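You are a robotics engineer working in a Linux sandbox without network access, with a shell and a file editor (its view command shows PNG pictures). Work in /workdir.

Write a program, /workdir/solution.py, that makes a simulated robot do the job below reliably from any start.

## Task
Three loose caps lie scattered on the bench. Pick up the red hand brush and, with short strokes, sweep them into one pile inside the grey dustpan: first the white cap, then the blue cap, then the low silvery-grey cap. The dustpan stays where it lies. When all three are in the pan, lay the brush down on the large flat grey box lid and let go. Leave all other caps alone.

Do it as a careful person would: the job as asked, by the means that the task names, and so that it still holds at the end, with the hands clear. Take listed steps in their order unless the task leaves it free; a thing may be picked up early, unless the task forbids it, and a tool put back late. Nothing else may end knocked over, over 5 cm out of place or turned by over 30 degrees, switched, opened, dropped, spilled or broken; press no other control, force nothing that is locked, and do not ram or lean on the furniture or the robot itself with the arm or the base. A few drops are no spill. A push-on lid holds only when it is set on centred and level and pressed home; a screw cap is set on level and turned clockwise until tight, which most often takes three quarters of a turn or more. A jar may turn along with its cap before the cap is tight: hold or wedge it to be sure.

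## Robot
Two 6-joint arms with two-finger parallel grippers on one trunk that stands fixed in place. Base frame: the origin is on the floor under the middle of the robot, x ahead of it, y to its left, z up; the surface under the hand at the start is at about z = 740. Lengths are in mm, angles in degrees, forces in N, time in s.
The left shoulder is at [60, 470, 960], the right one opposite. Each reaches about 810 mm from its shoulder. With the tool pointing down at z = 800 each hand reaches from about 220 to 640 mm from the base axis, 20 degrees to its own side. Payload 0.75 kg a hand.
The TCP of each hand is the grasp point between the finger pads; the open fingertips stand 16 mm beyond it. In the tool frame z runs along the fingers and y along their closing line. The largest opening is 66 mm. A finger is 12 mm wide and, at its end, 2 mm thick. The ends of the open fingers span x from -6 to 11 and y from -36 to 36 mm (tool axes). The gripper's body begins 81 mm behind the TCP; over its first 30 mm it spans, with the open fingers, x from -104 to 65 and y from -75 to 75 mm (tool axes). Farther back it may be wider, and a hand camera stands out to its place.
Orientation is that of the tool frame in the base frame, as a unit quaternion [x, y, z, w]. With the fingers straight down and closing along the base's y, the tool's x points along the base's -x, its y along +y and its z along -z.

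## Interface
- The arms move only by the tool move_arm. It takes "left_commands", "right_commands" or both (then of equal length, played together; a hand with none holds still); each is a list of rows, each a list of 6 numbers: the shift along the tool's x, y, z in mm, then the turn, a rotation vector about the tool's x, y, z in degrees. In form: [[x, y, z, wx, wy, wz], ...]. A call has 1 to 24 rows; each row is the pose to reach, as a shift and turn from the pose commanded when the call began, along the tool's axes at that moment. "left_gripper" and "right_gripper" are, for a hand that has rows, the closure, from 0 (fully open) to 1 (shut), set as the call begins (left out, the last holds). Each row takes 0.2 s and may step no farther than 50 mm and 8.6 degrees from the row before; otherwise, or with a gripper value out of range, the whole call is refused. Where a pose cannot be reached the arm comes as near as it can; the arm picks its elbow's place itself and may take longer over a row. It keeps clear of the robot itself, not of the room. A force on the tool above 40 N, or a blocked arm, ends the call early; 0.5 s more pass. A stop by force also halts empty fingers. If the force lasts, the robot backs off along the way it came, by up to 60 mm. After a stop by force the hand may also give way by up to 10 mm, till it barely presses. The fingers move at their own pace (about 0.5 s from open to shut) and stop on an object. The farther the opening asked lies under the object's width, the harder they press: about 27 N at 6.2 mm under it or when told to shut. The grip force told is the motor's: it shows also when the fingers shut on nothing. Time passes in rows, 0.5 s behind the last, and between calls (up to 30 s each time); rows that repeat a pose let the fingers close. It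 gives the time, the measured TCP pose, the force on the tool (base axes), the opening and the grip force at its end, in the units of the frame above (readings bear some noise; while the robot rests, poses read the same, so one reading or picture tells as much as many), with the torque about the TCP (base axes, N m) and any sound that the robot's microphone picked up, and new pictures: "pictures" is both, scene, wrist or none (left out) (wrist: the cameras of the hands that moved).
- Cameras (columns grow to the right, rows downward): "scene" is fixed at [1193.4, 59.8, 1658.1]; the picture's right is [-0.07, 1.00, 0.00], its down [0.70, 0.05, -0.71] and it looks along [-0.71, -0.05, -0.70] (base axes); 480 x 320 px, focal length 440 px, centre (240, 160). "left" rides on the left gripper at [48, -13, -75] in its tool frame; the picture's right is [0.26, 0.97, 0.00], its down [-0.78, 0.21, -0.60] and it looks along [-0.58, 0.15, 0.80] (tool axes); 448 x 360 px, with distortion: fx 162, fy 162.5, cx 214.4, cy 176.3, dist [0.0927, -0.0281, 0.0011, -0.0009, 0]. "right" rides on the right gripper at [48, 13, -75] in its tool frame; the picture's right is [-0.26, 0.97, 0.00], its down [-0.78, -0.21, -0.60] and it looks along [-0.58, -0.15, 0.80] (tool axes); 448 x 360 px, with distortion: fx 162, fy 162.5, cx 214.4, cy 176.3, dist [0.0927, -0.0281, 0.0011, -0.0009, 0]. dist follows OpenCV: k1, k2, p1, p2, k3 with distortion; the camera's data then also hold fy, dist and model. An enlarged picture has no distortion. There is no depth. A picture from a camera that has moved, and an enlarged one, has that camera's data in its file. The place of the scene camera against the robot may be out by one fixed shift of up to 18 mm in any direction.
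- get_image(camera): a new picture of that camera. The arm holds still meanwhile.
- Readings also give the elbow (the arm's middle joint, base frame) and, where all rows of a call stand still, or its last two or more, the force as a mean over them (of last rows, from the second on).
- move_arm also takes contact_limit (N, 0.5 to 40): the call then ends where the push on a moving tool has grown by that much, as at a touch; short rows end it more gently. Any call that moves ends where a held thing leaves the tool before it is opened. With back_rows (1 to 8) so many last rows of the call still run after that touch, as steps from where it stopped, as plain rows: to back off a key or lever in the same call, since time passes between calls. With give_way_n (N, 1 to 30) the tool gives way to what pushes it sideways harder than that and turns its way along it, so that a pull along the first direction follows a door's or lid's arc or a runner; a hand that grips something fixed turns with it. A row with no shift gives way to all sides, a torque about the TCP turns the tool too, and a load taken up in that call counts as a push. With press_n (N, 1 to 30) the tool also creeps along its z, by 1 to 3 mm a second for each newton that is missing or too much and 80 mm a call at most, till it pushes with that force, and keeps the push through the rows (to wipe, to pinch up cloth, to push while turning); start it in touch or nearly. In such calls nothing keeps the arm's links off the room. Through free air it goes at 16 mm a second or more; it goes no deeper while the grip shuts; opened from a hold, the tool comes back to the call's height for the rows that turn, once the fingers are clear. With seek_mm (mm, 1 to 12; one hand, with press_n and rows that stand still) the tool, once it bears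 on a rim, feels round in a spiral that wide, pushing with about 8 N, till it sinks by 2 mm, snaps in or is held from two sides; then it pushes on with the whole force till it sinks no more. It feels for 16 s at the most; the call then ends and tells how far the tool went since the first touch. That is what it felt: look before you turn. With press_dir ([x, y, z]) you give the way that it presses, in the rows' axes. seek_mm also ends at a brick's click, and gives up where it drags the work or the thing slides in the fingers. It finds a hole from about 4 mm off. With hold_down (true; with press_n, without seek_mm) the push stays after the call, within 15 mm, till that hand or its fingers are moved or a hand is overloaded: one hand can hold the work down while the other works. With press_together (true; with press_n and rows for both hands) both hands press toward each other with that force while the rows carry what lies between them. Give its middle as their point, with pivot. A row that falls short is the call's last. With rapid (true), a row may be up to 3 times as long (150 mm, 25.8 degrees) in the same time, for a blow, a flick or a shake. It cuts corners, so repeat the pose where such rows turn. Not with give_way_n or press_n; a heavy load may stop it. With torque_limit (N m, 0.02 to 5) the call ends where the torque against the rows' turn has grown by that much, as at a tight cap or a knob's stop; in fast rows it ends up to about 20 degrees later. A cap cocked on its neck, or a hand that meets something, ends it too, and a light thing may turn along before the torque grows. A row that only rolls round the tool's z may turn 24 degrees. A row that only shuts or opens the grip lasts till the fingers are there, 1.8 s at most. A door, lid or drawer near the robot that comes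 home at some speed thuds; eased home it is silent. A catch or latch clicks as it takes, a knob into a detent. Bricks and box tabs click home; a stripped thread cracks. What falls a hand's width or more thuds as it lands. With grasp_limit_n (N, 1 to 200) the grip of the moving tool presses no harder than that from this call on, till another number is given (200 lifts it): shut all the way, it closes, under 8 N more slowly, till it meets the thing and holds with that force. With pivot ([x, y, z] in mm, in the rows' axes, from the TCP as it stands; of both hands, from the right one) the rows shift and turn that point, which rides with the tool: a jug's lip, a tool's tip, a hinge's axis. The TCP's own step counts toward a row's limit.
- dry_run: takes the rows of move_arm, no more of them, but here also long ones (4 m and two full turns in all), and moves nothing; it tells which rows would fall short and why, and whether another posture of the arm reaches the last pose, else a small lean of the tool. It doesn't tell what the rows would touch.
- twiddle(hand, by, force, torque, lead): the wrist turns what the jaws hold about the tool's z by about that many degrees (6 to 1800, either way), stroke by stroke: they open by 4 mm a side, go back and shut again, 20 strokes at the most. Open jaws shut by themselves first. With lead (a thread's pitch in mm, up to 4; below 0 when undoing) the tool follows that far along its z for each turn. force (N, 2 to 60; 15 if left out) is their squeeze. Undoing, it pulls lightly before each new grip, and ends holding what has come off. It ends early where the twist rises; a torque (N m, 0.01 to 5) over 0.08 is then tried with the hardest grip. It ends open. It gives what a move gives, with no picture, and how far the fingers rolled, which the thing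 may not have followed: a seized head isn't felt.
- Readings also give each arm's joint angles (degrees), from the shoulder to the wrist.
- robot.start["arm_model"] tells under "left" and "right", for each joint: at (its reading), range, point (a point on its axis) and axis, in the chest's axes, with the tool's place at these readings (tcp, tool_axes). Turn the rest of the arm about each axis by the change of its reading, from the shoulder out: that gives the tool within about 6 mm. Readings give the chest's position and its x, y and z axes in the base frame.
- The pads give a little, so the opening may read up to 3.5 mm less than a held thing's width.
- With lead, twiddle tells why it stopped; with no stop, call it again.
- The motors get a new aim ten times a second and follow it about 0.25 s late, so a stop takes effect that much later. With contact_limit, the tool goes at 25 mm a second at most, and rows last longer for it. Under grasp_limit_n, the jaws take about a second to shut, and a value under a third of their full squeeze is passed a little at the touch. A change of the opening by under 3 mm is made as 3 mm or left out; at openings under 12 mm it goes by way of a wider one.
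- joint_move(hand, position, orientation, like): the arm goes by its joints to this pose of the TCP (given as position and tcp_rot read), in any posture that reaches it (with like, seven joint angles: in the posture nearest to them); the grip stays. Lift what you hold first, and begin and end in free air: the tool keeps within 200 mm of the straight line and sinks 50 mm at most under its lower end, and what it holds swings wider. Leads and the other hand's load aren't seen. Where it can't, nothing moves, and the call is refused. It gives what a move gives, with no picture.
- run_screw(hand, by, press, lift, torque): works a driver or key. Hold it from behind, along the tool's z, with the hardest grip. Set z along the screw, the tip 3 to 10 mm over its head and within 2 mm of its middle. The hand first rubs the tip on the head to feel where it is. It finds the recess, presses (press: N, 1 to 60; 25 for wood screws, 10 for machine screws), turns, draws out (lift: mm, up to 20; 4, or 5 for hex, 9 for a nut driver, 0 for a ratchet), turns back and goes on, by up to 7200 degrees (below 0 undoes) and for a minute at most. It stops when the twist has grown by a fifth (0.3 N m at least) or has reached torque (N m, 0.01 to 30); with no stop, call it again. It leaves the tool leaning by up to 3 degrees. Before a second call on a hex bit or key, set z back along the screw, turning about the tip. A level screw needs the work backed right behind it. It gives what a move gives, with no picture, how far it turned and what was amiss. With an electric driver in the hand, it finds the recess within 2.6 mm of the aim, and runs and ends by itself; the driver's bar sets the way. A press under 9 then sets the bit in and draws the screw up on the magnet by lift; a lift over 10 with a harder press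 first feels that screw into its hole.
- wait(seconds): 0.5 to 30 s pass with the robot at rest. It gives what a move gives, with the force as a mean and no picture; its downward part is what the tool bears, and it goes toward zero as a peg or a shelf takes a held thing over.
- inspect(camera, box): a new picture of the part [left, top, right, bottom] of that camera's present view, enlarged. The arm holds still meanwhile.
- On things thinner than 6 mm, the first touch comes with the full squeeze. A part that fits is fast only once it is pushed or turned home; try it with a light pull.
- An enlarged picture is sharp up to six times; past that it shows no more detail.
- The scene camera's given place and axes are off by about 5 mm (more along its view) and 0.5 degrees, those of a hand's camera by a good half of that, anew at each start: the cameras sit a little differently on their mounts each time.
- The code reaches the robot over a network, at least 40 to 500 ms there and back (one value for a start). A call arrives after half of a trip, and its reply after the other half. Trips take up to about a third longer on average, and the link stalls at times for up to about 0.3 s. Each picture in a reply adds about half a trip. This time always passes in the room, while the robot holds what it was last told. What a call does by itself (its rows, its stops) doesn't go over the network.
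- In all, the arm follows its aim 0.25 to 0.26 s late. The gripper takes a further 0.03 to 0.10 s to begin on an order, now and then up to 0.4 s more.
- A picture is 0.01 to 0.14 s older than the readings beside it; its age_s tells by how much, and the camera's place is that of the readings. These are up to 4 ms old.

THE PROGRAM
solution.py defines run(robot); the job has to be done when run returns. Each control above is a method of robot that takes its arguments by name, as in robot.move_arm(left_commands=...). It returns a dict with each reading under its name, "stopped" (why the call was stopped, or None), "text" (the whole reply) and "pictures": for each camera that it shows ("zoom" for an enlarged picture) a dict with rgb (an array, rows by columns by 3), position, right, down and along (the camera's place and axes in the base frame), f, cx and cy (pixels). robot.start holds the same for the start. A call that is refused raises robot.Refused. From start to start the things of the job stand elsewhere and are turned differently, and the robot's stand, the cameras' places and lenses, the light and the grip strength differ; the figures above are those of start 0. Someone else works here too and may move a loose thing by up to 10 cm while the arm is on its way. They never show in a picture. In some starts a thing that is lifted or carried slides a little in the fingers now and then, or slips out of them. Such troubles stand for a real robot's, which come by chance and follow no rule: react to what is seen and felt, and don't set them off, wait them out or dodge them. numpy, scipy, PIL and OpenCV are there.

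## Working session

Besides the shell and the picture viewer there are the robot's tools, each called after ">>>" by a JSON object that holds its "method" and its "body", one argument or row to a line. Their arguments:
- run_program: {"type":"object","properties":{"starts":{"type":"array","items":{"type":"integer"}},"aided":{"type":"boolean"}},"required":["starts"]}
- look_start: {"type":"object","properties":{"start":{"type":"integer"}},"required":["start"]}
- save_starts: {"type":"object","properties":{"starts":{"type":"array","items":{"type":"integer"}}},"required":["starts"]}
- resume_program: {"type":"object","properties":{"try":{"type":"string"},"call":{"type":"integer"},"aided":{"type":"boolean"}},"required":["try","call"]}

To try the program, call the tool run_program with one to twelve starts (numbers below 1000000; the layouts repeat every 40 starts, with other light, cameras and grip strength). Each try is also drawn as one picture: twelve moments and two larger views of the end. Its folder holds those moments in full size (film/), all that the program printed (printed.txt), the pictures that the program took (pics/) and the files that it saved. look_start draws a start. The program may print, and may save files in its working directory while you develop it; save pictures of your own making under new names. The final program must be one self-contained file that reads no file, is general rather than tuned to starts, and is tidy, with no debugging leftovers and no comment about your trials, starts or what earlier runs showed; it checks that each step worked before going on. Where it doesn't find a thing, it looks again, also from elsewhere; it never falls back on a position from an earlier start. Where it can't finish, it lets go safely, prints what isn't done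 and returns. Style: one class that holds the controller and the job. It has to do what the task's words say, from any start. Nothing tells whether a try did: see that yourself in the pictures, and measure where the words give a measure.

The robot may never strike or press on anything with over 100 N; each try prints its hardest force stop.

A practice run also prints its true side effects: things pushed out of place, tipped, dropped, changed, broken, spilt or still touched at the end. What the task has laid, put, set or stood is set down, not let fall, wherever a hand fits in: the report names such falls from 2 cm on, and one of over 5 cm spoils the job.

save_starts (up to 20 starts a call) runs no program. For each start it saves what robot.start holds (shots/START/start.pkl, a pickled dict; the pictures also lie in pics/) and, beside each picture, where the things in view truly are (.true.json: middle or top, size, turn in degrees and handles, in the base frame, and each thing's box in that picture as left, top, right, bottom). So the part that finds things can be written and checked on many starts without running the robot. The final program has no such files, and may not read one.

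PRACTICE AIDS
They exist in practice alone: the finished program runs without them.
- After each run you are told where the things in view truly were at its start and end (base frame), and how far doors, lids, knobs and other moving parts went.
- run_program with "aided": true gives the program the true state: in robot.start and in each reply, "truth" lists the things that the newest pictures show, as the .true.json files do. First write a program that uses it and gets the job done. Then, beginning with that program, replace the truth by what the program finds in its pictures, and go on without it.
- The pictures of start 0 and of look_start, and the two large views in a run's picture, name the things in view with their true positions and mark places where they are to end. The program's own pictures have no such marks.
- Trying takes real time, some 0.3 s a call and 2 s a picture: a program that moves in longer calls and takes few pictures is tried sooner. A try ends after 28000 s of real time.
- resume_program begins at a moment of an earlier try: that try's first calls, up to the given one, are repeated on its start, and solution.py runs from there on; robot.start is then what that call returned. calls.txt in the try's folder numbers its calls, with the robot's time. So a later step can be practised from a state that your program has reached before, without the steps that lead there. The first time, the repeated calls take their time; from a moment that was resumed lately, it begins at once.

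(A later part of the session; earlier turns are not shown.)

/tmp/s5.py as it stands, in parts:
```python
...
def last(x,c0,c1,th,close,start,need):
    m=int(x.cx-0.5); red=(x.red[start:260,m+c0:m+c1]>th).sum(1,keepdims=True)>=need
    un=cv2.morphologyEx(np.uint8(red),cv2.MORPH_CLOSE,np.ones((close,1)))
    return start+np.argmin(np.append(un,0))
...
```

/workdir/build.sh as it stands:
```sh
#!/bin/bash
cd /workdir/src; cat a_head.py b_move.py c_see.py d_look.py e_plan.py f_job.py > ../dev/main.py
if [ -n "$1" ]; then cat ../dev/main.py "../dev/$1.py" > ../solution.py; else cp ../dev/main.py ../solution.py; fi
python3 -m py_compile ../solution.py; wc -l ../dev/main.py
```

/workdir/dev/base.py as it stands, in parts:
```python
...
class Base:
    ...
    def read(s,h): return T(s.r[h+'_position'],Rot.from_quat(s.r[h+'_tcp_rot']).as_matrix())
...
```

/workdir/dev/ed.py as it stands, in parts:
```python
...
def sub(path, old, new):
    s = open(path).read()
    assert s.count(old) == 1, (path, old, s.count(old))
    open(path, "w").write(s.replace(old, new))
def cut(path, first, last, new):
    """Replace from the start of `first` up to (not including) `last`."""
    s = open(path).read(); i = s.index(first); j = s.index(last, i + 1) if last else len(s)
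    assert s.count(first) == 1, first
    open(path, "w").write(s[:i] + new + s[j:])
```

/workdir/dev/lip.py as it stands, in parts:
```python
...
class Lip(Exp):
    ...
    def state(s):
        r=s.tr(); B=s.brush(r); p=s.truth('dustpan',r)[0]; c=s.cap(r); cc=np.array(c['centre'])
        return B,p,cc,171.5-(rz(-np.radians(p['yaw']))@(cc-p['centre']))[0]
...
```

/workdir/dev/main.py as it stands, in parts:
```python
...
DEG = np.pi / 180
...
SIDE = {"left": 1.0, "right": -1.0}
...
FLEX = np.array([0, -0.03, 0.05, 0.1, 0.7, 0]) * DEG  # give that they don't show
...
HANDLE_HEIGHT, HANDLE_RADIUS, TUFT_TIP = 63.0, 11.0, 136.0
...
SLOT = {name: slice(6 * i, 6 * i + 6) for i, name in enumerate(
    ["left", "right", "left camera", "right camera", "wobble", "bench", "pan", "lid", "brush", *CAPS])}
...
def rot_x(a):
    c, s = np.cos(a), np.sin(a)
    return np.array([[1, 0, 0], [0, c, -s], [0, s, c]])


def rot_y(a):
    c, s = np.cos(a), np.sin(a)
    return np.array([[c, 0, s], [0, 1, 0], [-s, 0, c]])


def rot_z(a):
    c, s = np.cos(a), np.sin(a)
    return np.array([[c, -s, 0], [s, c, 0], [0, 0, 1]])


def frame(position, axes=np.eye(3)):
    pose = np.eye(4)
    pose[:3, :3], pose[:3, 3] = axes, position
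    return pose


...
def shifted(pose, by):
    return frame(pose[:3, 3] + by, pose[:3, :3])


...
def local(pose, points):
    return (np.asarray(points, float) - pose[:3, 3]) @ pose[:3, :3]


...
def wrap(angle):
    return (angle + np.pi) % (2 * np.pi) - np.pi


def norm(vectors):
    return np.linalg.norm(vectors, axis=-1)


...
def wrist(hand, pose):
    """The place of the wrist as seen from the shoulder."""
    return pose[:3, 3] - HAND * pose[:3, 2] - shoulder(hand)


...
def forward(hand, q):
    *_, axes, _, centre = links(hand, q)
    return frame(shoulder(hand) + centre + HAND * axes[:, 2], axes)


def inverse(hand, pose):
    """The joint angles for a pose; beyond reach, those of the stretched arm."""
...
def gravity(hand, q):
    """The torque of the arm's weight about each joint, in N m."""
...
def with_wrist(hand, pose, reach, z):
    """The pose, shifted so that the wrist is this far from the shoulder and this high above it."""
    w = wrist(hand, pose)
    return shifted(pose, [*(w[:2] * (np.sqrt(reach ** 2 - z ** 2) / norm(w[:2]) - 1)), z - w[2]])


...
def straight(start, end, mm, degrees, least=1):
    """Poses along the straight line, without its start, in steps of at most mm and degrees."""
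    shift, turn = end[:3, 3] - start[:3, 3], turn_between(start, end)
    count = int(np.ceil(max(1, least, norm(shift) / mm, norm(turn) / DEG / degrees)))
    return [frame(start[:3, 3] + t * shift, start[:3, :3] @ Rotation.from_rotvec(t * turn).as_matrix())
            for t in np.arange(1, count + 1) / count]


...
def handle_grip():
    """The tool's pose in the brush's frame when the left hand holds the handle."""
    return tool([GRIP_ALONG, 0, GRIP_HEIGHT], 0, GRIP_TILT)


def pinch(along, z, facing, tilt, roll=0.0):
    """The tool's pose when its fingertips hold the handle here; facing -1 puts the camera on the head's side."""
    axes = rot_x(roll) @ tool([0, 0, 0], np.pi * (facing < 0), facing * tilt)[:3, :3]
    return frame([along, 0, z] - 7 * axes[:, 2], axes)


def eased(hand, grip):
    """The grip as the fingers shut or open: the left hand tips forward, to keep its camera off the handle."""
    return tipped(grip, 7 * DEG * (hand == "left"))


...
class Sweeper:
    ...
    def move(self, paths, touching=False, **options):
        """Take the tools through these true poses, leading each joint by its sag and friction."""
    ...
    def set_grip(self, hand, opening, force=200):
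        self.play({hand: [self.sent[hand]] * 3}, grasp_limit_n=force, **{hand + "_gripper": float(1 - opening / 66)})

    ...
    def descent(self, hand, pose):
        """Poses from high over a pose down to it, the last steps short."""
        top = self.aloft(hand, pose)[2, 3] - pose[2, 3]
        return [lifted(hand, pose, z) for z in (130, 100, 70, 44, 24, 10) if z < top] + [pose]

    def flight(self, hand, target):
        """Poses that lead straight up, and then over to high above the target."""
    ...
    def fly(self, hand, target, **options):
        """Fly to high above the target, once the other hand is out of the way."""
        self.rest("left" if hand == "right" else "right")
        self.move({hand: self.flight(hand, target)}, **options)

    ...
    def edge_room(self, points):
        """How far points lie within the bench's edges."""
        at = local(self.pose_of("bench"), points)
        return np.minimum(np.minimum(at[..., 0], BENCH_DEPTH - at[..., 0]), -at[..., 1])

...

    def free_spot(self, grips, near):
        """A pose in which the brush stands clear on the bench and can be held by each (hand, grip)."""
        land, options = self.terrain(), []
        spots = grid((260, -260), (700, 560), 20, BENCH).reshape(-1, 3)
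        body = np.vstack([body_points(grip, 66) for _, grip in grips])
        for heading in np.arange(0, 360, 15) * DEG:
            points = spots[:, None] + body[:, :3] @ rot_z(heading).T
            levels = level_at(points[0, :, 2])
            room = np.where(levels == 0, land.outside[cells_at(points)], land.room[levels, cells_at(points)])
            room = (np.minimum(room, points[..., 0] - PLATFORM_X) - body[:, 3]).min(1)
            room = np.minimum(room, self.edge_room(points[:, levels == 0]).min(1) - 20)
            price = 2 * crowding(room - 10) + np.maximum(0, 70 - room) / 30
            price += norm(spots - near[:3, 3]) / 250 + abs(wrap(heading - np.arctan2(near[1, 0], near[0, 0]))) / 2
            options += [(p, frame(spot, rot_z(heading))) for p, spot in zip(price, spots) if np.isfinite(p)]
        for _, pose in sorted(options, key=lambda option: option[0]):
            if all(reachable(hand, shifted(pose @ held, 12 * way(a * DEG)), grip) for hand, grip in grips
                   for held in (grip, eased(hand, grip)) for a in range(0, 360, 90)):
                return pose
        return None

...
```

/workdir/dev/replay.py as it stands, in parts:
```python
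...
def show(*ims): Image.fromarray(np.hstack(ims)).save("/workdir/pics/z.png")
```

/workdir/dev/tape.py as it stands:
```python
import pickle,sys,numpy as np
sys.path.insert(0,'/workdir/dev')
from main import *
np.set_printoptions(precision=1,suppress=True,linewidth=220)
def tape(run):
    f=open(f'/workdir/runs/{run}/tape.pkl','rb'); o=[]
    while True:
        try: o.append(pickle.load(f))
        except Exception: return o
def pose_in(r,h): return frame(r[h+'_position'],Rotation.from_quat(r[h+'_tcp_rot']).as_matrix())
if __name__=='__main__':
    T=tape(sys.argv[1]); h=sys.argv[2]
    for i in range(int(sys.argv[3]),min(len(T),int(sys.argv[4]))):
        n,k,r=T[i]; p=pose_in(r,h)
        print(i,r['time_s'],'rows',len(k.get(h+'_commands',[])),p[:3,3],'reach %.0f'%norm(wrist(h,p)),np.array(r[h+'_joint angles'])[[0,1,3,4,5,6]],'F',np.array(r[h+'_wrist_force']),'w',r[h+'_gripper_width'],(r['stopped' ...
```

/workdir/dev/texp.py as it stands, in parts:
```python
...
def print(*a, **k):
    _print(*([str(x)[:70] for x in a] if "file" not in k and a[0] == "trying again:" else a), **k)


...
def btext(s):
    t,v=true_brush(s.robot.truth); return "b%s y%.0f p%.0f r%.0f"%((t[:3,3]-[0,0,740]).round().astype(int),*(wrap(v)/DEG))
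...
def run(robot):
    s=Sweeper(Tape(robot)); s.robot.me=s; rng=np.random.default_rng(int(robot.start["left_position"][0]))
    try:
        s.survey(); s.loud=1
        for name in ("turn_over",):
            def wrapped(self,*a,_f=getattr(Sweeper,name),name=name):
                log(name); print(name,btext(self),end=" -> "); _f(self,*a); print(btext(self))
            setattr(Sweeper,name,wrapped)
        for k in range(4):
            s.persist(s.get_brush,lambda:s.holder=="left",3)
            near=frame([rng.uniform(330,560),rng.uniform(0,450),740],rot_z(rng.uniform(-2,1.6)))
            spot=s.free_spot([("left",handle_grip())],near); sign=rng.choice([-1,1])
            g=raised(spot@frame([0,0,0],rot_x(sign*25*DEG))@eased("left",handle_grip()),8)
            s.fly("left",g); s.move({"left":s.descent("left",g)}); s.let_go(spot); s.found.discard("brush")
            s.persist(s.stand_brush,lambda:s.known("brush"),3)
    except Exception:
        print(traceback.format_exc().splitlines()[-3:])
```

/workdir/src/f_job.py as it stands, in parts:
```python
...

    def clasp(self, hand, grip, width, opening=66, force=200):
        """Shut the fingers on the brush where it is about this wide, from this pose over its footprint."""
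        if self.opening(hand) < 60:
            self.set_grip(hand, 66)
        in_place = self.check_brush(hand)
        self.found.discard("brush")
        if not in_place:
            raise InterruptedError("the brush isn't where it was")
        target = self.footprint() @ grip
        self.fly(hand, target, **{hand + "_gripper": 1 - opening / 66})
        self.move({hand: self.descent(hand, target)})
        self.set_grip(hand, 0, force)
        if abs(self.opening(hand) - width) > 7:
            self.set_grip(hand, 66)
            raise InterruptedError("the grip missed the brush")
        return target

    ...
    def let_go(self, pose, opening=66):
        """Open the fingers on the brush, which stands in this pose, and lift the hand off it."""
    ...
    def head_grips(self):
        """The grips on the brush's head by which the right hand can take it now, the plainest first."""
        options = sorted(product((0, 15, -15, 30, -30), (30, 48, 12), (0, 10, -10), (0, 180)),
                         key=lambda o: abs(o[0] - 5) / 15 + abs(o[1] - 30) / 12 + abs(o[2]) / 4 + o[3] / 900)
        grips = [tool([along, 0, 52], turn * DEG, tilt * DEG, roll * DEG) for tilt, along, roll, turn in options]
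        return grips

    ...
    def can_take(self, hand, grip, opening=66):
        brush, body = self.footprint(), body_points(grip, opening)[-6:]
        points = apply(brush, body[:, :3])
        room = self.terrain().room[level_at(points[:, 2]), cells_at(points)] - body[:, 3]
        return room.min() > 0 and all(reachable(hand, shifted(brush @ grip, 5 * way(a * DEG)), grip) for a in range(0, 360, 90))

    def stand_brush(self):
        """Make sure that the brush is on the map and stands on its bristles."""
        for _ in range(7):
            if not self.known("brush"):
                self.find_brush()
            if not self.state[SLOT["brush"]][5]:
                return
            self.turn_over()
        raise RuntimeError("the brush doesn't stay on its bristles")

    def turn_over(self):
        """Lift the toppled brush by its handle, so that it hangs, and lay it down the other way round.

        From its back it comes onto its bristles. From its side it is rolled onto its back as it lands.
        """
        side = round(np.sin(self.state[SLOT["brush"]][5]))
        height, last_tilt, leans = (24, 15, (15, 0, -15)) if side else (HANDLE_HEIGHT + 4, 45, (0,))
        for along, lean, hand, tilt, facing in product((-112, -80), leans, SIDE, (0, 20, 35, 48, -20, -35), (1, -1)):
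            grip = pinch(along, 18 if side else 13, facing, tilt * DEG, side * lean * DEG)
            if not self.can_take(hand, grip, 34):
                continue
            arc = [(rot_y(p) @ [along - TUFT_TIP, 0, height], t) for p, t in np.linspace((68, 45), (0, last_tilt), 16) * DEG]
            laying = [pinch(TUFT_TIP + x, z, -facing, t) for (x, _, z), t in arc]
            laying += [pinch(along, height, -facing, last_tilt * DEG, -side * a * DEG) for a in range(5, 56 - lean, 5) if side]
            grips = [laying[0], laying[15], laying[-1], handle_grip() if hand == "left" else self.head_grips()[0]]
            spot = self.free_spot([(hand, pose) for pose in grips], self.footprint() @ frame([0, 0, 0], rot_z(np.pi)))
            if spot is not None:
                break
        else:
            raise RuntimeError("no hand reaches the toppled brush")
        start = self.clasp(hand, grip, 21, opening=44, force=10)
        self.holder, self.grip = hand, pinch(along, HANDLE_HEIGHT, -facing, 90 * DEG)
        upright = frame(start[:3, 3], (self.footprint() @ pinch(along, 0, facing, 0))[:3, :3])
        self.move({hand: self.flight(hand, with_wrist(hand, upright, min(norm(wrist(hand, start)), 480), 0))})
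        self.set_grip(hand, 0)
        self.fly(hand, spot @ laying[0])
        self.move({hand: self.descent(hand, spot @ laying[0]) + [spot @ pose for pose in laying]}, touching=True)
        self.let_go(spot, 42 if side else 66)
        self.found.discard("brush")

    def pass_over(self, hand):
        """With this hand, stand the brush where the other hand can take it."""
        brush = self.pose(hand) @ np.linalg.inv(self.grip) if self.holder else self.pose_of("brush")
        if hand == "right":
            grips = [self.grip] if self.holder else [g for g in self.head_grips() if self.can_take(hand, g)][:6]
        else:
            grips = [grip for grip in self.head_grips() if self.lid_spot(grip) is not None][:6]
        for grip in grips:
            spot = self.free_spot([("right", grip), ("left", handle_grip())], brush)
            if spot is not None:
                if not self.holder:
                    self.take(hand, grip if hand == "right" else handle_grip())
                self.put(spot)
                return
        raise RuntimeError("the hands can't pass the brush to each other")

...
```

```bash
cd /workdir && ls runs | tail -8; grep -v -E "look|track_caps" runs/044_start152/log.txt | cut -c1-150 | sed -n 1,140p
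```

```text
041_start140
042_start140
042_start152
043_start140
043_start152
044_start128
044_start140
044_start152
[7 19s] search_brush [(55, 90), (37, -90), (116, 180)]
[7 19s] survey 
   brush[ 344 -179]/-117/r180/z69 e[-6 -1]/-1.5
   pan[609 350]/164 e[3 2]/-0.1
   lid[ 539 -238]/90 e[-1  2]/-0.2
   bench[199 553]/-0
   white[581  -7] e[ 6 18]
   blue[360  74] e[1 2]
   grey[236 154] e[7 0]
   offs [-0.4 -0.1 -0.1  1.6  0.4  0.5 -0.4 -0.1  0.   1.5  0.2 -3.9]
turn_over
    8 left [330. 539. 360.] F [13.0, 3.3, 6.2] b[ 349 -180   69] y-116 p3 r-179 w 66.1 
    9 right [ 359. -242.  234.] F [-9.4, -6.9, -2.0] b[ 349 -180   69] y-116 p3 r-179 w 66.1 
[9 35s] check_brush right True brush[ 346 -178]/-117/r180/z69 e[-4  0]/-1.1
    10 right [ 381. -102.  124.] F [-9.3, -11.9, 0.9] b[ 349 -180   69] y-116 p3 r-179 w 44.1 
    11 right [ 383. -105.   20.] F [2.4, 3.3, 4.9] b[ 349 -180   69] y-116 p3 r-179 w 44.1 
    12 right [ 381. -105.   19.] F [-10.5, -9.6, 4.0] b[ 349 -179   70] y-116 p3 r179 w 22.0 
    13 right [ 378. -111.  315.] F [16.6, 19.8, 6.3] b[ 354 -167  219] y61 p83 r-3 w 22.0 
    14 right [ 378. -112.  316.] F [3.9, 6.2, -5.3] b[ 353 -168  220] y60 p83 r-3 w 21.5 
    15 right [339. -67. 299.] F [12.3, 11.7, -0.6] b[341 -40 182] y90 p38 r1 w 21.5 
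    16 right [ 341. -264.   74.] F [1.2, 1.1, 4.5] b[ 341 -172    3] y90 p-6 r-0 w 21.8 
    17 right [ 340. -265.   73.] F [-4.8, -0.4, -4.2] b[ 341 -173    3] y90 p-6 r-1 w 21.5 
    18 right [ 340. -265.   73.] F [2.9, 0.4, -1.8] b[ 343 -170    1] y90 p-6 r-2 w 29.6 
    19 right [ 340. -265.   73.] F [2.9, -0.6, -1.0] b[ 343 -170    1] y90 p-6 r-2 w 65.5 
    20 right [ 343. -263.  123.] F [0.0, 0.1, -8.6] b[ 343 -170    1] y90 p-6 r-2 w 65.5 
    21 right [ 374. -197.  235.] F [-12.7, -9.2, -4.1] b[ 343 -170    1] y90 p-6 r-2 w 65.5 
    22 right [ 410. -368.  231.] F [14.1, 0.2, -0.5] b[ 343 -170    1] y90 p-6 r-2 w 65.5 
[22 69s] search_brush [(108, 0), (0, 90), (19, -90), (7, 180)]
[22 69s] find_brush brush[ 341 -171]/89/r0/z-1 e[0 3]/-0.7
    23 right [ 412. -366.  231.] F [-13.3, -1.4, -0.8] b[ 343 -170    1] y90 p-6 r-2 w 65.5 
[23 75s] check_brush right True brush[ 342 -172]/89/r0/z-1 e[1 2]/-1.0
    24 right [ 342. -146.  124.] F [-8.8, -11.1, -0.4] b[ 343 -170    1] y90 p-6 r-2 w 65.5 
    25 right [ 340. -146.   52.] F [2.5, 1.5, 5.0] b[ 343 -170    1] y90 p-6 r-2 w 65.5 
    26 right [ 340. -146.   51.] F [2.2, 2.7, 6.2] b[ 341 -170    1] y90 p-7 r0 w 32.5 
    27 right [ 343. -144.  159.] F [-9.2, -10.1, -3.4] b[ 346 -165  108] y90 p-7 r-2 w 32.5 
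[27 82s] take right w 32.5 drop []
    29 right [ 312. -171.  159.] F [10.4, 11.5, -4.5] b[ 319 -150  110] y-104 p-5 r-1 w 32.5 
    30 right [ 310. -169.   78.] F [3.2, 1.6, 3.1] b[ 318 -149   29] y-105 p-5 r1 w 32.5 
    31 right [ 310. -170.   72.] F [0.6, 2.7, 3.6] b[ 317 -150   24] y-105 p-5 r0 w 32.5 
    32 right [ 312. -168.   67.] F [-7.7, -8.4, 1.9] b[ 321 -148   19] y-105 p-4 r2 w 32.5 
    33 right [ 311. -170.   62.] F [0.7, 2.6, 4.5] b[ 318 -150   13] y-105 p-5 r1 w 32.5 
    34 right [ 313. -169.   59.] F [-8.7, -7.6, 2.3] b[ 321 -145   13] y-104 p0 r-0 w 32.2 
    35 right [ 311. -170.   53.] F [1.4, 2.9, 2.8] b[ 318 -146    7] y-105 p0 r-0 w 32.2 
    36 right [ 314. -168.   49.] F [-2.9, -5.5, 2.4] b[ 322 -144    4] y-104 p0 r-0 w 32.2 
    37 right [ 312. -170.   45.] F [-2.3, -2.6, 8.2] b[ 320 -146    0] y-104 p0 r0 w 32.2 
    38 right [ 313. -169.   45.] F [-7.4, -11.5, 19.0] b[ 320 -146    0] y-104 p-0 r-0 w 32.2 
    39 right [ 313. -169.   45.] F [0.4, 1.2, -0.5] b[ 321 -145    0] y-104 p0 r0 w 32.2 
    40 right [ 313. -169.   46.] F [-0.4, 0.5, -1.1] b[ 320 -145    0] y-104 p0 r-0 w 40.3 
    41 right [ 313. -169.   46.] F [1.0, 0.8, -2.2] b[ 320 -145    0] y-104 p0 r-0 w 66.1 
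    42 right [ 314. -168.  128.] F [1.0, -0.4, -9.3] b[ 320 -145    0] y-104 p0 r-0 w 66.1 
[42 104s] put brush[ 320 -140]/-105/r0/z0 e[0 5]/-1.0
    43 right [ 330. -538.  358.] F [1.0, 0.4, -7.2] b[ 320 -145    0] y-104 p0 r-0 w 66.1 
    44 left [271. -57. 230.] F [-3.9, 18.1, -1.7] b[ 320 -145    0] y-104 p0 r-0 w 66.1 
[44 112s] check_brush left True brush[ 321 -142]/-105/r0/z-3 e[1 3]/-1.5
    45 left [ 332. -100.  123.] F [-13.3, 20.5, 1.8] b[ 320 -145    0] y-104 p0 r-0 w 66.1 
    46 left [ 332. -101.   65.] F [2.6, -2.3, 4.6] b[ 320 -145    0] y-104 p0 r-0 w 66.1 
    47 left [ 331. -100.   61.] F [2.4, -2.2, 3.4] b[ 320 -145    0] y-104 p0 r0 w 21.5 
    48 left [324. -90. 183.] F [-12.7, 21.7, -3.0] b[ 315 -129  118] y-105 p6 r0 w 21.5 
[48 122s] take left w 21.5 drop [np.float64(-11.0)]
    50 left [417. 114. 180.] F [1.3, -0.9, 2.9] b[458 142 121] y3 p6 r26 w 21.5 
    51 left [419. 113.  67.] F [-0.3, -2.1, 3.6] b[461 140   8] y2 p4 r26 w 21.5 
    52 left [418. 114.  65.] F [1.5, -2.8, -4.3] b[460 141   7] y2 p3 r26 w 21.5 
    53 left [418. 114.  65.] F [3.5, -6.1, -3.2] b[475 181  18] y-16 p0 r90 w 29.6 
    54 left [418. 114.  66.] F [-4.0, 7.9, -1.7] b[475 181  18] y-16 p0 r90 w 66.1 
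    55 left [419. 113. 139.] F [0.2, -0.9, -8.5] b[475 181  18] y-16 p0 r90 w 66.1 
    56 left [481. 157. 234.] F [-20.4, 15.3, -5.6] b[475 181  18] y-16 p0 r90 w 66.1 
    57 left [301.   8. 231.] F [-6.5, 23.7, -4.4] b[475 181  18] y-16 p0 r90 w 66.1 
[57 143s] search_brush [(55, 90), (3, -90), (70, 180)]
[57 143s] find_brush brush[465 132]/-9/r180/z72 e[  1 -12]/7.4
turn_over
    58 left [390. 123. 234.] F [-11.5, 15.3, -3.1] b[475 181  18] y-16 p0 r90 w 66.1 
[58 148s] check_brush left True brush[465 132]/-9/r180/z71 e[  1 -12]/7.1
    59 left [349. 151. 124.] F [1.8, -2.5, 5.5] b[475 181  18] y-16 p0 r90 w 44.1 
    60 left [350. 152.  19.] F [2.6, -1.8, 5.0] b[475 181  18] y-16 p0 r90 w 44.1 
    61 left [349. 150.  18.] F [0.7, -4.3, 5.8] b[475 181  18] y-16 p-0 r90 w 22.3 
    62 left [353. 149. 348.] F [-13.0, 13.1, -10.9] b[356 208 217] y-167 p80 r-68 w 22.0 
    63 left [353. 149. 348.] F [-10.8, 11.0, -11.6] b[356 208 217] y-167 p80 r-68 w 21.5 
    64 left [436.  17. 323.] F [-20.4, 15.9, -8.6] b[370 -11 199] y-95 p66 r-80 w 21.8 
    65 left [509. 211.  73.] F [-2.3, -0.2, 4.2] b[421 107  36] y-101 p7 r-91 w 21.5 
    66 left [508. 211.  73.] F [-2.5, 0.0, -2.5] b[420 107  37] y-101 p7 r-91 w 21.5 
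    67 left [508. 211.  73.] F [-1.3, 1.6, -0.3] b[430 110  18] y-105 p0 r-90 w 29.6 
    68 left [508. 211.  73.] F [6.4, -2.0, -2.2] b[430 110  18] y-105 p0 r-90 w 66.1 
    69 left [510. 210. 124.] F [-1.5, -0.5, -8.3] b[430 110  18] y-105 p0 r-90 w 66.1 
    70 left [439. 102. 234.] F [1.3, -1.4, -6.6] b[430 110  18] y-105 p0 r-90 w 66.1 
    71 left [261.  88. 311.] F [5.4, -13.0, 3.7] b[430 110  18] y-105 p0 r-90 w 66.1 
[71 182s] search_brush [(32, 90), (100, -90)]
[71 182s] find_brush brush[430 115]/-108/r-90/z18 e[-38  15]/-2.8
turn_over
    72 left [354. 142. 232.] F [-0.5, -1.5, 7.1] b[430 110  18] y-105 p0 r-90 w 66.1 
[72 185s] check_brush left True brush[430 115]/-108/r-90/z18 e[-38  15]/-2.8
    73 left [523. 206. 130.] F [-25.0, 9.6, -1.4] b[430 110  18] y-105 p0 r-90 w 44.1 
    74 left [527. 204.  28.] F [17.6, -4.5, 13.2] b[430 110  18] y-105 p0 r-90 w 42.6 
    75 left [529. 203.  26.] F [-0.7, 1.4, 6.8] b[432 110  24] y-106 p0 r-96 w 23.5 
    76 left [466. 237. 345.] F [0.8, -1.2, 1.6] b[416 274 212] y57 p78 r75 w 22.0 
    77 left [467. 238. 345.] F [-13.7, 7.4, -10.0] b[417 274 212] y56 p78 r74 w 21.5 
    78 left [595. 177. 318.] F [-16.9, 13.3, -7.8] b[661 236 200] y-7 p59 r84 w 21.8 
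    80 left [448. 152.  33.] F [-12.0, 14.9, 7.6] b[572 205  56] y-5 p1 r130 w 21.5 
    81 left [448. 152.  33.] F [0.9, 0.2, -1.7] b[572 205  56] y-5 p1 r130 w 21.5 
    82 left [448. 152.  34.] F [7.8, -12.1, -1.7] b[571 228  19] y-3 p0 r91 w 29.3 
    83 left [448. 152.  34.] F [-1.3, 3.0, -1.2] b[571 228  18] y-3 p-0 r90 w 42.3 
    84 left [449. 152. 144.] F [-14.5, 19.2, 0.4] b[571 228  18] y-3 p-0 r90 w 42.3 
    85 left [553. 197. 233.] F [-24.8, 11.3, -4.6] b[571 228  18] y-3 p-0 r90 w 42.3 
    86 left [413. 168. 314.] F [-14.7, 11.1, -9.2] b[571 228  18] y-3 p-0 r90 w 42.3 
[86 225s] search_brush [(107, 90), (17, -90), (15, 180)]
[86 225s] find_brush brush[571 228]/-1/r90/z19 e[ 2 39]/1.8
turn_over
    87 left [414. 169. 314.] F [-0.7, 1.4, -1.4] b[571 228  18] y-3 p-0 r90 w 66.1 
    88 left [438. 165. 235.] F [-15.4, 11.1, -3.0] b[571 228  18] y-3 p-0 r90 w 66.1 
[88 231s] check_brush left True brush[572 228]/-1/r90/z19 e[ 3 39]/1.6
    89 left [452. 170. 133.] F [-15.0, 15.4, -0.1] b[571 228  18] y-3 p-0 r90 w 44.1 
    90 left [459. 168.  25.] F [2.3, -3.0, 7.9] b[571 228  18] y-3 p-0 r90 w 43.8 
    91 left [459. 169.  23.] F [-2.1, 1.3, 5.9] b[572 227  26] y-5 p-0 r97 w 22.9 
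    92 left [430. 189. 349.] F [-17.1, 12.4, -12.5] b[432 247 220] y-137 p84 r-48 w 22.0 
    93 left [431. 187. 349.] F [-18.2, 13.7, -14.2] b[436 244 221] y-134 p83 r-42 w 21.5 
    94 left [476.  22. 321.] F [-16.5, 15.5, -8.2] b[436 -41 205] y-67 p63 r-83 w 21.5 
    96 left [439. 189.  37.] F [-13.3, 5.2, 8.6] b[414  64  54] y-70 p1 r-129 w 21.5 
    97 left [439. 189.  37.] F [19.3, -6.6, -1.5] b[415  64  54] y-70 p1 r-129 w 21.5 
    98 left [438. 190.  35.] F [13.8, -4.7, -3.5] b[390  59  18] y-73 p0 r-90 w 29.6 
    99 left [438. 190.  35.] F [6.3, -2.5, -2.7] b[390  59  18] y-73 p0 r-90 w 41.5 
    100 left [437. 189. 145.] F [-1.4, 0.1, -8.2] b[390  59  18] y-73 p0 r-90 w 41.5 
    101 left [433.  55. 235.] F [-12.7, 19.5, -4.2] b[390  59  18] y-73 p0 r-90 w 41.5 
    102 left [276. -42. 310.] F [-5.4, 19.9, -4.7] b[390  59  18] y-73 p0 r-90 w 41.5 
[102 271s] search_brush [(95, -90)]
[102 271s] find_brush brush[389  60]/-75/r-90/z18 e[-38 -10]/-2.2
turn_over
    103 left [276. -44. 311.] F [-2.8, 21.0, -6.4] b[390  59  18] y-73 p0 r-90 w 65.5 
    104 left [404.  40. 234.] F [-14.1, 21.7, -5.9] b[390  59  18] y-73 p0 r-90 w 65.5 
[104 275s] check_brush left True brush[388  61]/-75/r-90/z18 e[-39  -9]/-1.9
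    105 left [421. 187. 132.] F [1.2, -0.6, 3.9] b[390  59  18] y-73 p0 r-90 w 43.5 
    106 left [420. 185.  25.] F [4.8, -1.4, 9.4] b[390  59  18] y-73 p0 r-90 w 43.5 
    107 left [418. 185.  23.] F [0.3, 1.0, 7.5] b[390  58  24] y-72 p0 r-96 w 22.9 
    108 left [428. 183. 351.] F [12.5, -9.3, 2.1] b[377 164 216] y38 p85 r23 w 22.0 
    109 left [428. 182. 352.] F [19.7, -15.5, 7.5] b[380 162 216] y35 p84 r19 w 21.5 
    110 left [617. 119. 325.] F [-7.1, 4.3, -1.8] b[673 163 196] y-26 p69 r79 w 21.5 
    112 left [471. 139.  36.] F [-9.9, 14.1, 6.4] b[604 160  54] y-20 p1 r129 w 21.5 
    113 left [471. 139.  36.] F [7.0, -8.8, -2.4] b[604 160  54] y-20 p1 r129 w 21.5 
    114 left [471. 140.  34.] F [7.9, -11.5, -3.0] b[610 188  19] y-18 p0 r91 w 29.6 
    115 left [471. 140.  34.] F [0.9, -0.8, -2.8] b[610 188  18] y-18 p-0 r90 w 41.8 
    116 left [471. 139. 145.] F [-14.0, 17.0, 0.7] b[610 188  18] y-18 p-0 r90 w 41.8 
    117 left [471. 144. 237.] F [1.0, -2.0, -5.3] b[610 188  18] y-18 p-0 r90 w 41.8 
```

```bash
cd /workdir && cat dev/inhand.py dev/replay.py dev/ed.py; grep -v -E "look|track_caps" runs/044_start140/log.txt | grep -E "turn_over|find_brush|search_brush" | cut -c1-150
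```

```text
from tape import *
from scipy.optimize import least_squares
def true_brush(r):
    b=[t for t in r.get("truth",[]) if t["name"]=="hand brush"]
    if not b: return None
    b=b[0]; d=np.array(b["handles"][0])-b["centre"]; ext=b["foot_top_z"][1]-b["foot_top_z"][0]
    def res(v):
        R=rot_z(v[0])@rot_y(v[1])@rot_x(v[2])
        return [*(R@[-85,0,24]-d),(np.arccos(R[2,2])/DEG-b["tilt"]),wrap(v[0]-b["yaw"]*DEG)/DEG,abs(R[2])@[284,36,78]-ext]
    v=min((least_squares(res,[b["yaw"]*DEG,0.05,r0]) for r0 in (-0.3,0.3,3.1)),key=lambda o:o.cost).x
    R=rot_z(v[0])@rot_y(v[1])@rot_x(v[2]); return frame(b["centre"]-R@[0,0,39],R),v
if __name__=="__main__":
    T=tape(sys.argv[1]); h=sys.argv[2]; last=T[-1][2]["state"]
    for i in range(int(sys.argv[3]),min(len(T),int(sys.argv[4]))):
        r=T[i][2]; t=true_brush(r)
        if t is None or (len(sys.argv)>5 and not r["pictures"]): continue
        q=inverse(h,pose_in(r,h)); p=forward(h,q+last[SLOT[h]]+FLEX*gravity(h,q)); rel=handle_grip()@np.linalg.inv(p)@t[0]
        e=Rotation.from_matrix(rel[:3,:3]).as_euler("ZYX")/DEG
        print(i,"%.0fs"%r["time_s"],"brush",t[0][:3,3],"pitch roll",t[1][1:]/DEG,"| in hand ypr",e,"grip at",local(t[0],p[:3,3]),"w",r[h+"_gripper_width"],"pic" if r["pictures"] else "")
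from tape import *
from PIL import Image
class End(Exception): pass
class Replay:
    class Refused(Exception): pass
    def __init__(s,T,upto): s.T,s.n,s.upto,s.start=T,0,upto,T[0][2]
    def __getattr__(s,name):
        def call(**k):
            if s.n>=s.upto: raise End
            s.n+=1; return s.T[s.n][2]
        return call
def upto(run,n):
    """The sweeper just before call n+1 is sent."""
    T=tape(run); s=Sweeper(Replay(T,n))
    try: s.work()
    except End: pass
    return s,T
def overlay(s,view,names,rgb,Z=3,state=None):
    state=s.state if state is None else state
    im=cv2.resize(rgb,None,fx=Z,fy=Z,interpolation=cv2.INTER_CUBIC); cam=s.camera(view,state)
    for name in names:
        pose=place(state[SLOT[name]])
        if name in CAPS: pts=np.array([29*way(a)+[0,0,CAPS[name]] for a in np.arange(0,6.28,0.3)])
        else: pts=edge_samples(name,local(pose,cam[:3,3]))[0]
        for p in project(view.lens,cam,apply(pose,pts)): cv2.circle(im,tuple(np.rint((p+0.5)*Z).astype(int).tolist()),2,(0,255,0),-1)
    return im
def show(*ims): Image.fromarray(np.hstack(ims)).save("/workdir/pics/z.png")
A, B, C, D, E, F = ("/workdir/src/%s.py" % n for n in "a_head b_move c_see d_look e_plan f_job".split())
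def sub(path, old, new):
    s = open(path).read()
    assert s.count(old) == 1, (path, old, s.count(old))
    open(path, "w").write(s.replace(old, new))
def cut(path, first, last, new):
    """Replace from the start of `first` up to (not including) `last`."""
    s = open(path).read(); i = s.index(first); j = s.index(last, i + 1) if last else len(s)
    assert s.count(first) == 1, first
    open(path, "w").write(s[:i] + new + s[j:])
[7 22s] search_brush [(154, 0), (-32, 90), (-70, -90)]
[40 109s] search_brush []
[41 113s] search_brush []
[42 115s] search_brush []
[43 121s] search_brush []
[44 124s] search_brush []
[45 128s] search_brush []
[46 132s] search_brush []
[47 135s] search_brush []
[55 162s] search_brush []
[60 186s] search_brush []
[60 186s] find_brush raised not found: brush
```

```bash
cd /workdir/dev && cat > /tmp/roll.py <<'E'
import sys; sys.path.insert(0,'/workdir/dev')
from tape import *
from scipy.optimize import least_squares
def true_brush(truth):
    b=[t for t in truth if t["name"]=="hand brush"]
    if not b: return None
    b=b[0]; d=np.array(b["handles"][0])-b["centre"]; ext=b["foot_top_z"][1]-b["foot_top_z"][0]
    def res(v):
        R=rot_z(v[0])@rot_y(v[1])@rot_x(v[2])
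        return [*(R@[-85,0,24]-d),(np.arccos(R[2,2])/DEG-b["tilt"]),wrap(v[0]-b["yaw"]*DEG)/DEG,abs(R[2])@[284,36,78]-ext]
    v=min((least_squares(res,[b["yaw"]*DEG,p0,r0]) for r0 in (-0.3,0.3,1.5,-1.5,3.1) for p0 in (0.05,1.2)),key=lambda o:o.cost).x
    R=rot_z(v[0])@rot_y(v[1])@rot_x(v[2]); return frame(b["centre"]-R@[0,0,39],R),v
T=tape(sys.argv[1]); h=sys.argv[2]; last=T[-1][2]["state"]
for i in range(int(sys.argv[3]),int(sys.argv[4])):
    r=T[i][2]; t=true_brush(r.get("truth",[]))
    if t is None: continue
    q=inverse(h,pose_in(r,h)); p=forward(h,q+last[SLOT[h]]+FLEX*gravity(h,q))
    y=t[0][:3,:3].T@p[:3,1]
    print(i,"closing axis in brush",y.round(2),"angle %.0f"%(np.arctan2(y[2],y[1])/DEG),"hand y elev %.0f"%(np.arcsin(p[2,1])/DEG),"tcp in brush",local(t[0],p[:3,3]).round(),"roll %.0f"%(wrap(t[1][2])/DEG))
E
python3 /tmp/roll.py 044_start152 left 74 83;python3 /tmp/roll.py 044_start152 left 90 99; sed -n 18,50p ../runs/044_start140/log.txt | grep -v -E "look|track_caps" | cut -c1-120
```

```text
74 closing axis in brush [0.1 0.3 1. ] angle 75 hand y elev -15 tcp in brush [-115.  -10.   68.] roll -90
75 closing axis in brush [0.1 0.2 1. ] angle 81 hand y elev -15 tcp in brush [-115.   -8.   67.] roll -96
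76 closing axis in brush [ 0.1 -0.   1. ] angle 91 hand y elev -1 tcp in brush [-131.    7.   66.] roll 75
77 closing axis in brush [ 0.1 -0.   1. ] angle 91 hand y elev -1 tcp in brush [-131.    6.   65.] roll 74
78 closing axis in brush [ 0.1 -0.   1. ] angle 90 hand y elev -1 tcp in brush [-131.    4.   68.] roll 84
79 closing axis in brush [ 0.1 -0.   1. ] angle 91 hand y elev -9 tcp in brush [-120.   23.   67.] roll 99
80 closing axis in brush [0.1 0.  1. ] angle 90 hand y elev -40 tcp in brush [-119.   23.   65.] roll 130
81 closing axis in brush [0.1 0.  1. ] angle 90 hand y elev -40 tcp in brush [-119.   23.   65.] roll 130
82 closing axis in brush [ 0.  -0.7  0.8] angle 130 hand y elev -40 tcp in brush [-120.   17.   82.] roll 90
90 closing axis in brush [-0.   0.3 -1. ] angle -75 hand y elev 15 tcp in brush [-109.    7.   65.] roll 90
91 closing axis in brush [-0.1  0.1 -1. ] angle -81 hand y elev 16 tcp in brush [-108.    5.   67.] roll 97
92 closing axis in brush [-0.1  0.  -1. ] angle -88 hand y elev 0 tcp in brush [-123.  -13.   67.] roll -48
93 closing axis in brush [-0.1 -0.  -1. ] angle -91 hand y elev -0 tcp in brush [-122.  -13.   68.] roll -42
94 closing axis in brush [-0.1  0.  -1. ] angle -90 hand y elev 1 tcp in brush [-122.   -8.   63.] roll -83
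95 closing axis in brush [-0.1 -0.  -1. ] angle -90 hand y elev 4 tcp in brush [-109.  -25.   65.] roll -94
96 closing axis in brush [-0.1 -0.  -1. ] angle -91 hand y elev 39 tcp in brush [-109.  -25.   63.] roll -129
97 closing axis in brush [-0.1 -0.  -1. ] angle -91 hand y elev 39 tcp in brush [-109.  -25.   64.] roll -129
98 closing axis in brush [-0.  -0.6 -0.8] angle -129 hand y elev 39 tcp in brush [-111.  -17.   85.] roll -90
    13 right [ 271. -264.  160.] F [-8.4, -7.0, -6.0] b[ 268 -291  106] y78 p0 r-0 w 33.6 
[13 49s] take right w 33.6 drop []
    15 right [ 299. -191.  158.] F [-11.0, -13.0, -3.1] b[ 302 -157  103] y-90 p-2 r-0 w 33.6 
    16 right [ 299. -191.   77.] F [3.0, 1.5, 3.5] b[ 300 -157   21] y-90 p-1 r-2 w 33.6 
    17 right [ 298. -192.   70.] F [-2.5, -3.0, 3.6] b[ 299 -159   14] y-90 p-2 r-1 w 33.6 
    18 right [ 299. -191.   67.] F [2.6, 3.1, 4.6] b[ 301 -157   11] y-90 p-1 r-1 w 33.6 
    19 right [ 300. -191.   62.] F [4.0, 2.6, 4.3] b[ 301 -157    7] y-90 p-2 r-1 w 33.6 
    20 right [ 299. -192.   57.] F [2.9, 2.2, 2.9] b[ 300 -158    1] y-90 p-1 r-2 w 33.6 
    21 right [ 301. -190.   56.] F [-9.0, -12.1, 8.9] b[ 303 -156    0] y-90 p-1 r-0 w 33.6 
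    22 right [ 302. -190.   55.] F [-1.9, -5.1, 18.2] b[ 304 -155    0] y-90 p-0 r0 w 33.6 
    23 right [ 302. -190.   55.] F [-0.2, -0.2, -0.6] b[ 304 -155    0] y-90 p0 r-0 w 33.6 
    24 right [ 302. -190.   55.] F [0.2, 0.9, -2.5] b[ 302 -154    0] y-89 p0 r-0 w 41.7 
    25 right [ 302. -190.   55.] F [1.0, 0.4, -2.2] b[ 302 -154    0] y-89 p0 r-0 w 65.8 
    26 right [ 303. -188.  125.] F [-0.7, -2.1, -10.2] b[ 302 -154    0] y-89 p0 r-0 w 65.8 
[26 70s] put brush[ 300 -160]/-90/r0/z0 e[-2 -6]/-1.0
    27 right [ 329. -541.  360.] F [0.9, 1.0, -8.1] b[ 302 -154    0] y-89 p0 r-0 w 65.8 
    28 left [268.  41. 232.] F [-7.1, 10.5, -0.1] b[ 302 -154    0] y-89 p0 r-0 w 66.1 
[28 77s] check_brush left True brush[ 298 -156]/-90/r0/z-0 e[-4 -2]/-1.4
    29 left [ 296. -115.  122.] F [-9.1, 18.8, 1.4] b[ 302 -154    0] y-89 p0 r-0 w 66.1 
    30 left [ 298. -116.   64.] F [0.5, -2.7, 5.5] b[ 302 -154    0] y-89 p0 r-0 w 66.1 
    31 left [ 299. -116.   63.] F [-3.0, 5.5, 5.3] b[ 299 -154    0] y-88 p0 r-1 w 21.6 
    32 left [ 292. -103.  183.] F [-10.3, 20.5, -2.9] b[ 291 -138  117] y-89 p6 r-1 w 21.3 
[32 86s] take left w 21.3 drop [np.float64(-7.0)]
    33 left [635. 445. 180.] F [-26.2, -5.5, -1.9] b[627 405 120] y-61 p6 r-24 w 21.3 
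    34 left [666. 451. 150.] F [2.6, 0.4, -10.0] b[668 413  90] y-61 p3 r-16 w 21.3 
    35 left [663. 450. 141.] F [9.3, 3.0, -4.5] b[662 411  79] y-61 p3 r-18 w 21.3 
    36 left [663. 450. 141.] F [17.7, 4.0, -4.5] b[669 486  17] y-85 p38 r56 w 29.4 
    37 left [663. 450. 140.] F [20.9, 4.3, -3.3] b[669 484  17] y-87 p39 r56 w 66.1 
    38 left [660. 448. 143.] F [-29.8, -6.0, 0.3] b[ 623  753 -705] y81 p-6 r65 w 66.1 
    39 left [580. 544. 316.] F [-12.8, -3.9, -2.1] b[ 655  746 -722] y80 p-0 r90 w 66.1 
    40 left [502. 448. 312.] F [18.6, 1.3, 4.9] b[ 655  746 -722] y80 p-0 r90 w 66.1 
```

```bash
cd /workdir/dev && cat > hist.py <<'E'
from tape import *
T=tape(sys.argv[1]); last={}
for i,(n,k,r) in enumerate(T):
    for t in r.get("truth",[]):
        if any(w in t["name"] for w in sys.argv[2:]):
            p=np.array([*t.get("centre",t.get("top"))[:2],t.get("yaw",0)],float); key=t["name"]
            if key not in last or abs(p-last[key]).max()>2.5: print(i,key,p.round(),"L",np.round(r["left_position"]),"R",np.round(r["right_position"])); last[key]=p
E
python3 hist.py 044_start152 lid dustpan; python3 - <<'E'
import sys; sys.path.insert(0,'/workdir/dev')
from tape import *
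T=tape("044_start152")
for i in (9,22,34,44): print([t for t in T[i][2]["truth"] if t["name"]=="hand brush"])
E
```

```text
0 dustpan [442. 395. -16.] L [ 325.  142. 1026.] R [ 322. -149. 1027.]
0 packing box lid [ 540. -240.  -90.] L [ 325.  142. 1026.] R [ 322. -149. 1027.]
11 packing box lid [ 543. -270.  -89.] L [ 330.  545. 1100.] R [ 384. -104.  758.]
76 dustpan [443. 398. -16.] L [ 468.  237. 1081.] R [ 331. -543. 1105.]
162 packing box lid [ 545. -277.  -89.] L [431. 191. 772.] R [ 330. -543. 1106.]
[{'name': 'hand brush', 'centre': [350.0, -178.0, 770.0], 'size': [284.0, 36.0, 78.0], 'yaw': -116.0, 'tilt': 177, 'foot_top_z': [723.0, 818.0], 'handles': [[388.0, -101.0, 751.0]]}]
[{'name': 'hand brush', 'centre': [341.0, -174.0, 780.0], 'size': [284.0, 36.0, 78.0], 'yaw': 90.0, 'tilt': 7, 'foot_top_z': [725.0, 835.0], 'handles': [[340.0, -261.0, 794.0]]}]
[{'name': 'hand brush', 'centre': [321.0, -145.0, 792.0], 'size': [284.0, 36.0, 78.0], 'yaw': -104.0, 'tilt': 0, 'foot_top_z': [752.0, 832.0], 'handles': [[342.0, -63.0, 816.0]]}]
[{'name': 'hand brush', 'centre': [320.0, -145.0, 779.0], 'size': [284.0, 36.0, 78.0], 'yaw': -104.0, 'tilt': 0, 'foot_top_z': [740.0, 818.0], 'handles': [[341.0, -63.0, 803.0]]}]
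```

```bash
cd /workdir/dev && python3 - <<'E'
from replay import *
T=tape("044_start152")
ims=[cv2.resize(T[i][2]["pictures"]["right"]["rgb"],None,fx=1.6,fy=1.6,interpolation=cv2.INTER_CUBIC) for i in (21,22)]
show(*ims)
print({t["name"] for t in T[0][2]["truth"]})
E
```

```text
{'packing box lid', 'dustpan', 'short-shot cap', 'ribbed cap', 'hand brush'}
```

View /workdir/pics/z.png

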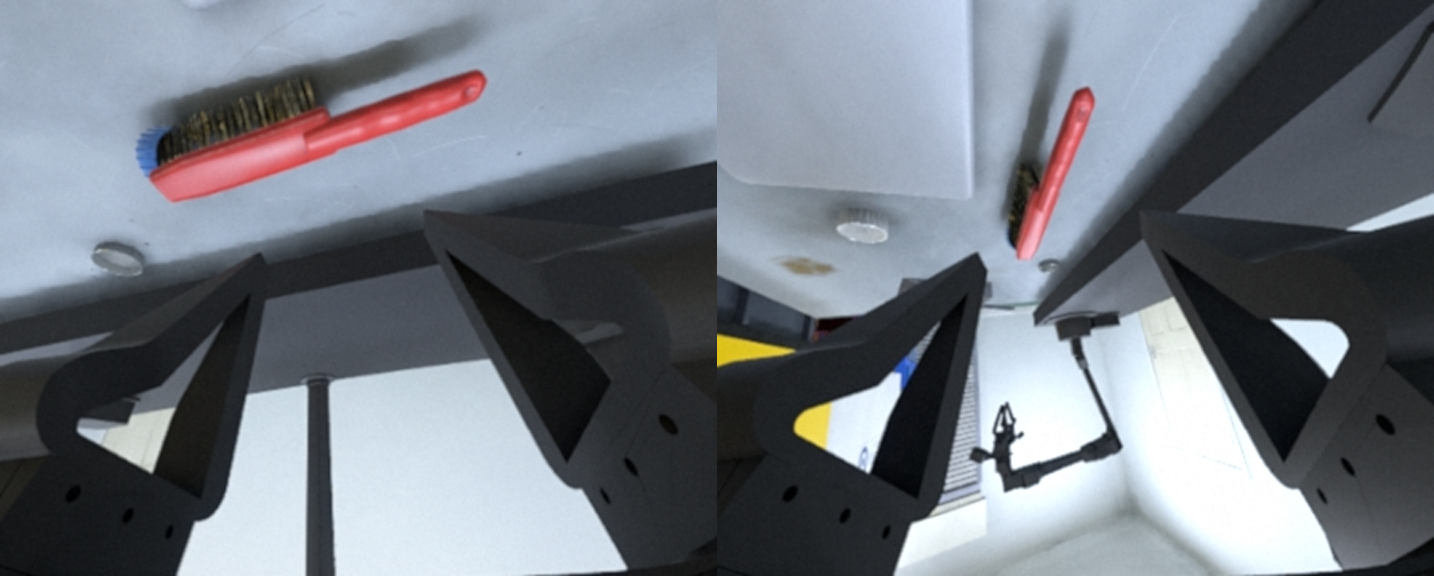

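```bash
cd /workdir/dev && python3 - <<'E'
from ed import *
sub(A,'''def eased(hand, grip):''','''def rolling(along, side, facing, tilt):
    """Tool poses, over the footprint of a brush on this side, that roll it onto its bristles.

    The handle has eight flats. The hand takes it by a slanting pair, and so leans one way, then the other.
    """
    return [shifted(pinch(along, (HANDLE_HEIGHT + 3) * np.cos(a) + 21 * np.sin(a), facing, tilt, side * (a - 45 * DEG)),
                    [0, side * HANDLE_HEIGHT * (1 - np.sin(a)), 0]) for a in np.linspace(86, 0, 15) * DEG]


def eased(hand, grip):''')
sub(F,'''    def clasp(self, hand, grip, width, opening=66, force=200):''','''    def clasp(self, hand, grip, width, opening=66, force=200, run_in=0):''')
sub(F,'''        self.fly(hand, target, **{hand + "_gripper": 1 - opening / 66})
        self.move({hand: self.descent(hand, target)})
''','''        ready = target @ frame([0, 0, -run_in])
        self.fly(hand, ready, **{hand + "_gripper": 1 - opening / 66})
        self.move({hand: self.descent(hand, ready) + straight(ready, target, 10, 5)})
''')
sub(F,'''            if not self.state[SLOT["brush"]][5]:
                return
            self.turn_over()
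''','''            roll = self.state[SLOT["brush"]][5]
            if not roll:
                return
            side = round(np.sin(roll))
            if not side or not self.roll_over(side):
                self.turn_over(side)
            self.found.discard("brush")
''')
cut(F,'''    def turn_over(self):''','''    def pass_over(self, hand):''','''    def roll_over(self, side):
        """Roll the brush from its side onto its bristles where it lies, if a hand has room for that."""
        for along, hand, tilt, facing in product((-80, -112), SIDE, (0, 20, -20, 35, -35), (1, -1)):
            path, footprint = rolling(along, side, facing, tilt * DEG), self.footprint()
            if all(self.can_take(hand, pose, 40) for pose in path[::7]):
                self.clasp(hand, path[0], 21, opening=40, run_in=25)
                self.holder, self.grip = hand, pinch(along, HANDLE_HEIGHT, facing, tilt * DEG, -side * 45 * DEG)
                self.move({hand: [footprint @ pose for pose in path]}, touching=True)
                self.let_go(footprint @ frame([0, side * HANDLE_HEIGHT, 0]))
                return True
        return False

    def turn_over(self, side):
        """Lift the toppled brush by its handle, so that it hangs, and lay it down the other way round.

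        From its back it comes onto its bristles, from its side onto the other side, with room to roll it.
        """
        height, last_tilt = (22, 20) if side else (HANDLE_HEIGHT + 4, 45)
        for along, hand, tilt, facing in product((-112, -80), SIDE, (0, 20, 35, 48, -20, -35), (1, -1)):
            grip = pinch(along, 15 if side else 13, facing, tilt * DEG)
            if not self.can_take(hand, grip, 34):
                continue
            arc = [(rot_y(p) @ [along - TUFT_TIP, 0, height], t) for p, t in np.linspace((68, 45), (0, last_tilt), 16) * DEG]
            laying = [pinch(TUFT_TIP + x, z, -facing, t) for (x, _, z), t in arc]
            later = rolling(-80, -side, 1, 0)[::7] if side else [handle_grip() if hand == "left" else self.head_grips()[0]]
            spot = self.free_spot([(hand, pose) for pose in laying[::15] + later],
                                  self.footprint() @ frame([0, 0, 0], rot_z(np.pi)), margin=110 if side else 40)
            if spot is not None:
                break
        else:
            raise RuntimeError("no hand reaches the toppled brush")
        start = self.clasp(hand, grip, 21, opening=44, force=10)
        self.holder, self.grip = hand, pinch(along, HANDLE_HEIGHT, -facing, 90 * DEG)
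        upright = frame(start[:3, 3], (self.footprint() @ pinch(along, 0, facing, 0))[:3, :3])
        self.move({hand: self.flight(hand, with_wrist(hand, upright, min(norm(wrist(hand, start)), 480), 0))})
        self.set_grip(hand, 0)
        self.fly(hand, spot @ laying[0])
        self.move({hand: self.descent(hand, spot @ laying[0]) + [spot @ pose for pose in laying]}, touching=True)
        self.let_go(spot, 44 if side else 66)

''')
sub(E,'''    def free_spot(self, grips, near):
        """A pose in which the brush stands clear on the bench and can be held by each (hand, grip)."""''','''    def free_spot(self, grips, near, margin=20):
        """A pose in which the brush stands clear on the bench and can be held by each (hand, grip).

        Its bristles keep the margin from the bench's edges.
        """''')
sub(E,"self.edge_room(points[:, levels == 0]).min(1) - 20)","self.edge_room(points[:, levels == 0]).min(1) - margin)")
E
cat > /tmp/p.py <<'E'
s=open('/workdir/dev/texp.py').read()
s=s.replace('for name in ("turn_over",):','for name in ("turn_over","roll_over"):').replace("_f(self,*a); print(btext(self))","r=_f(self,*a); print(btext(self) if r is not False else 'no'); return r")
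s=s.replace('near=frame([rng.uniform(330,560),rng.uniform(0,450),740],rot_z(rng.uniform(-2,1.6)))','near=frame([rng.uniform(330,520),rng.uniform(0,400),740],rot_z(rng.uniform(-2,1.6)))').replace('s.free_spot([("left",handle_grip())],near)','s.free_spot([("left",handle_grip())],near,70)')
open('/workdir/dev/texp.py','w').write(s)
E
python3 /tmp/p.py; cd ..; ./build.sh texp
```

```text
1563 ../dev/main.py
```

```bash
cd /workdir/dev && python3 - <<'E'
from ed import *
sub(A,"+ 21 * np.sin(a), facing","+ 18 * np.sin(a), facing")
E
cd ..; ./build.sh texp
```

```text
1563 ../dev/main.py
```

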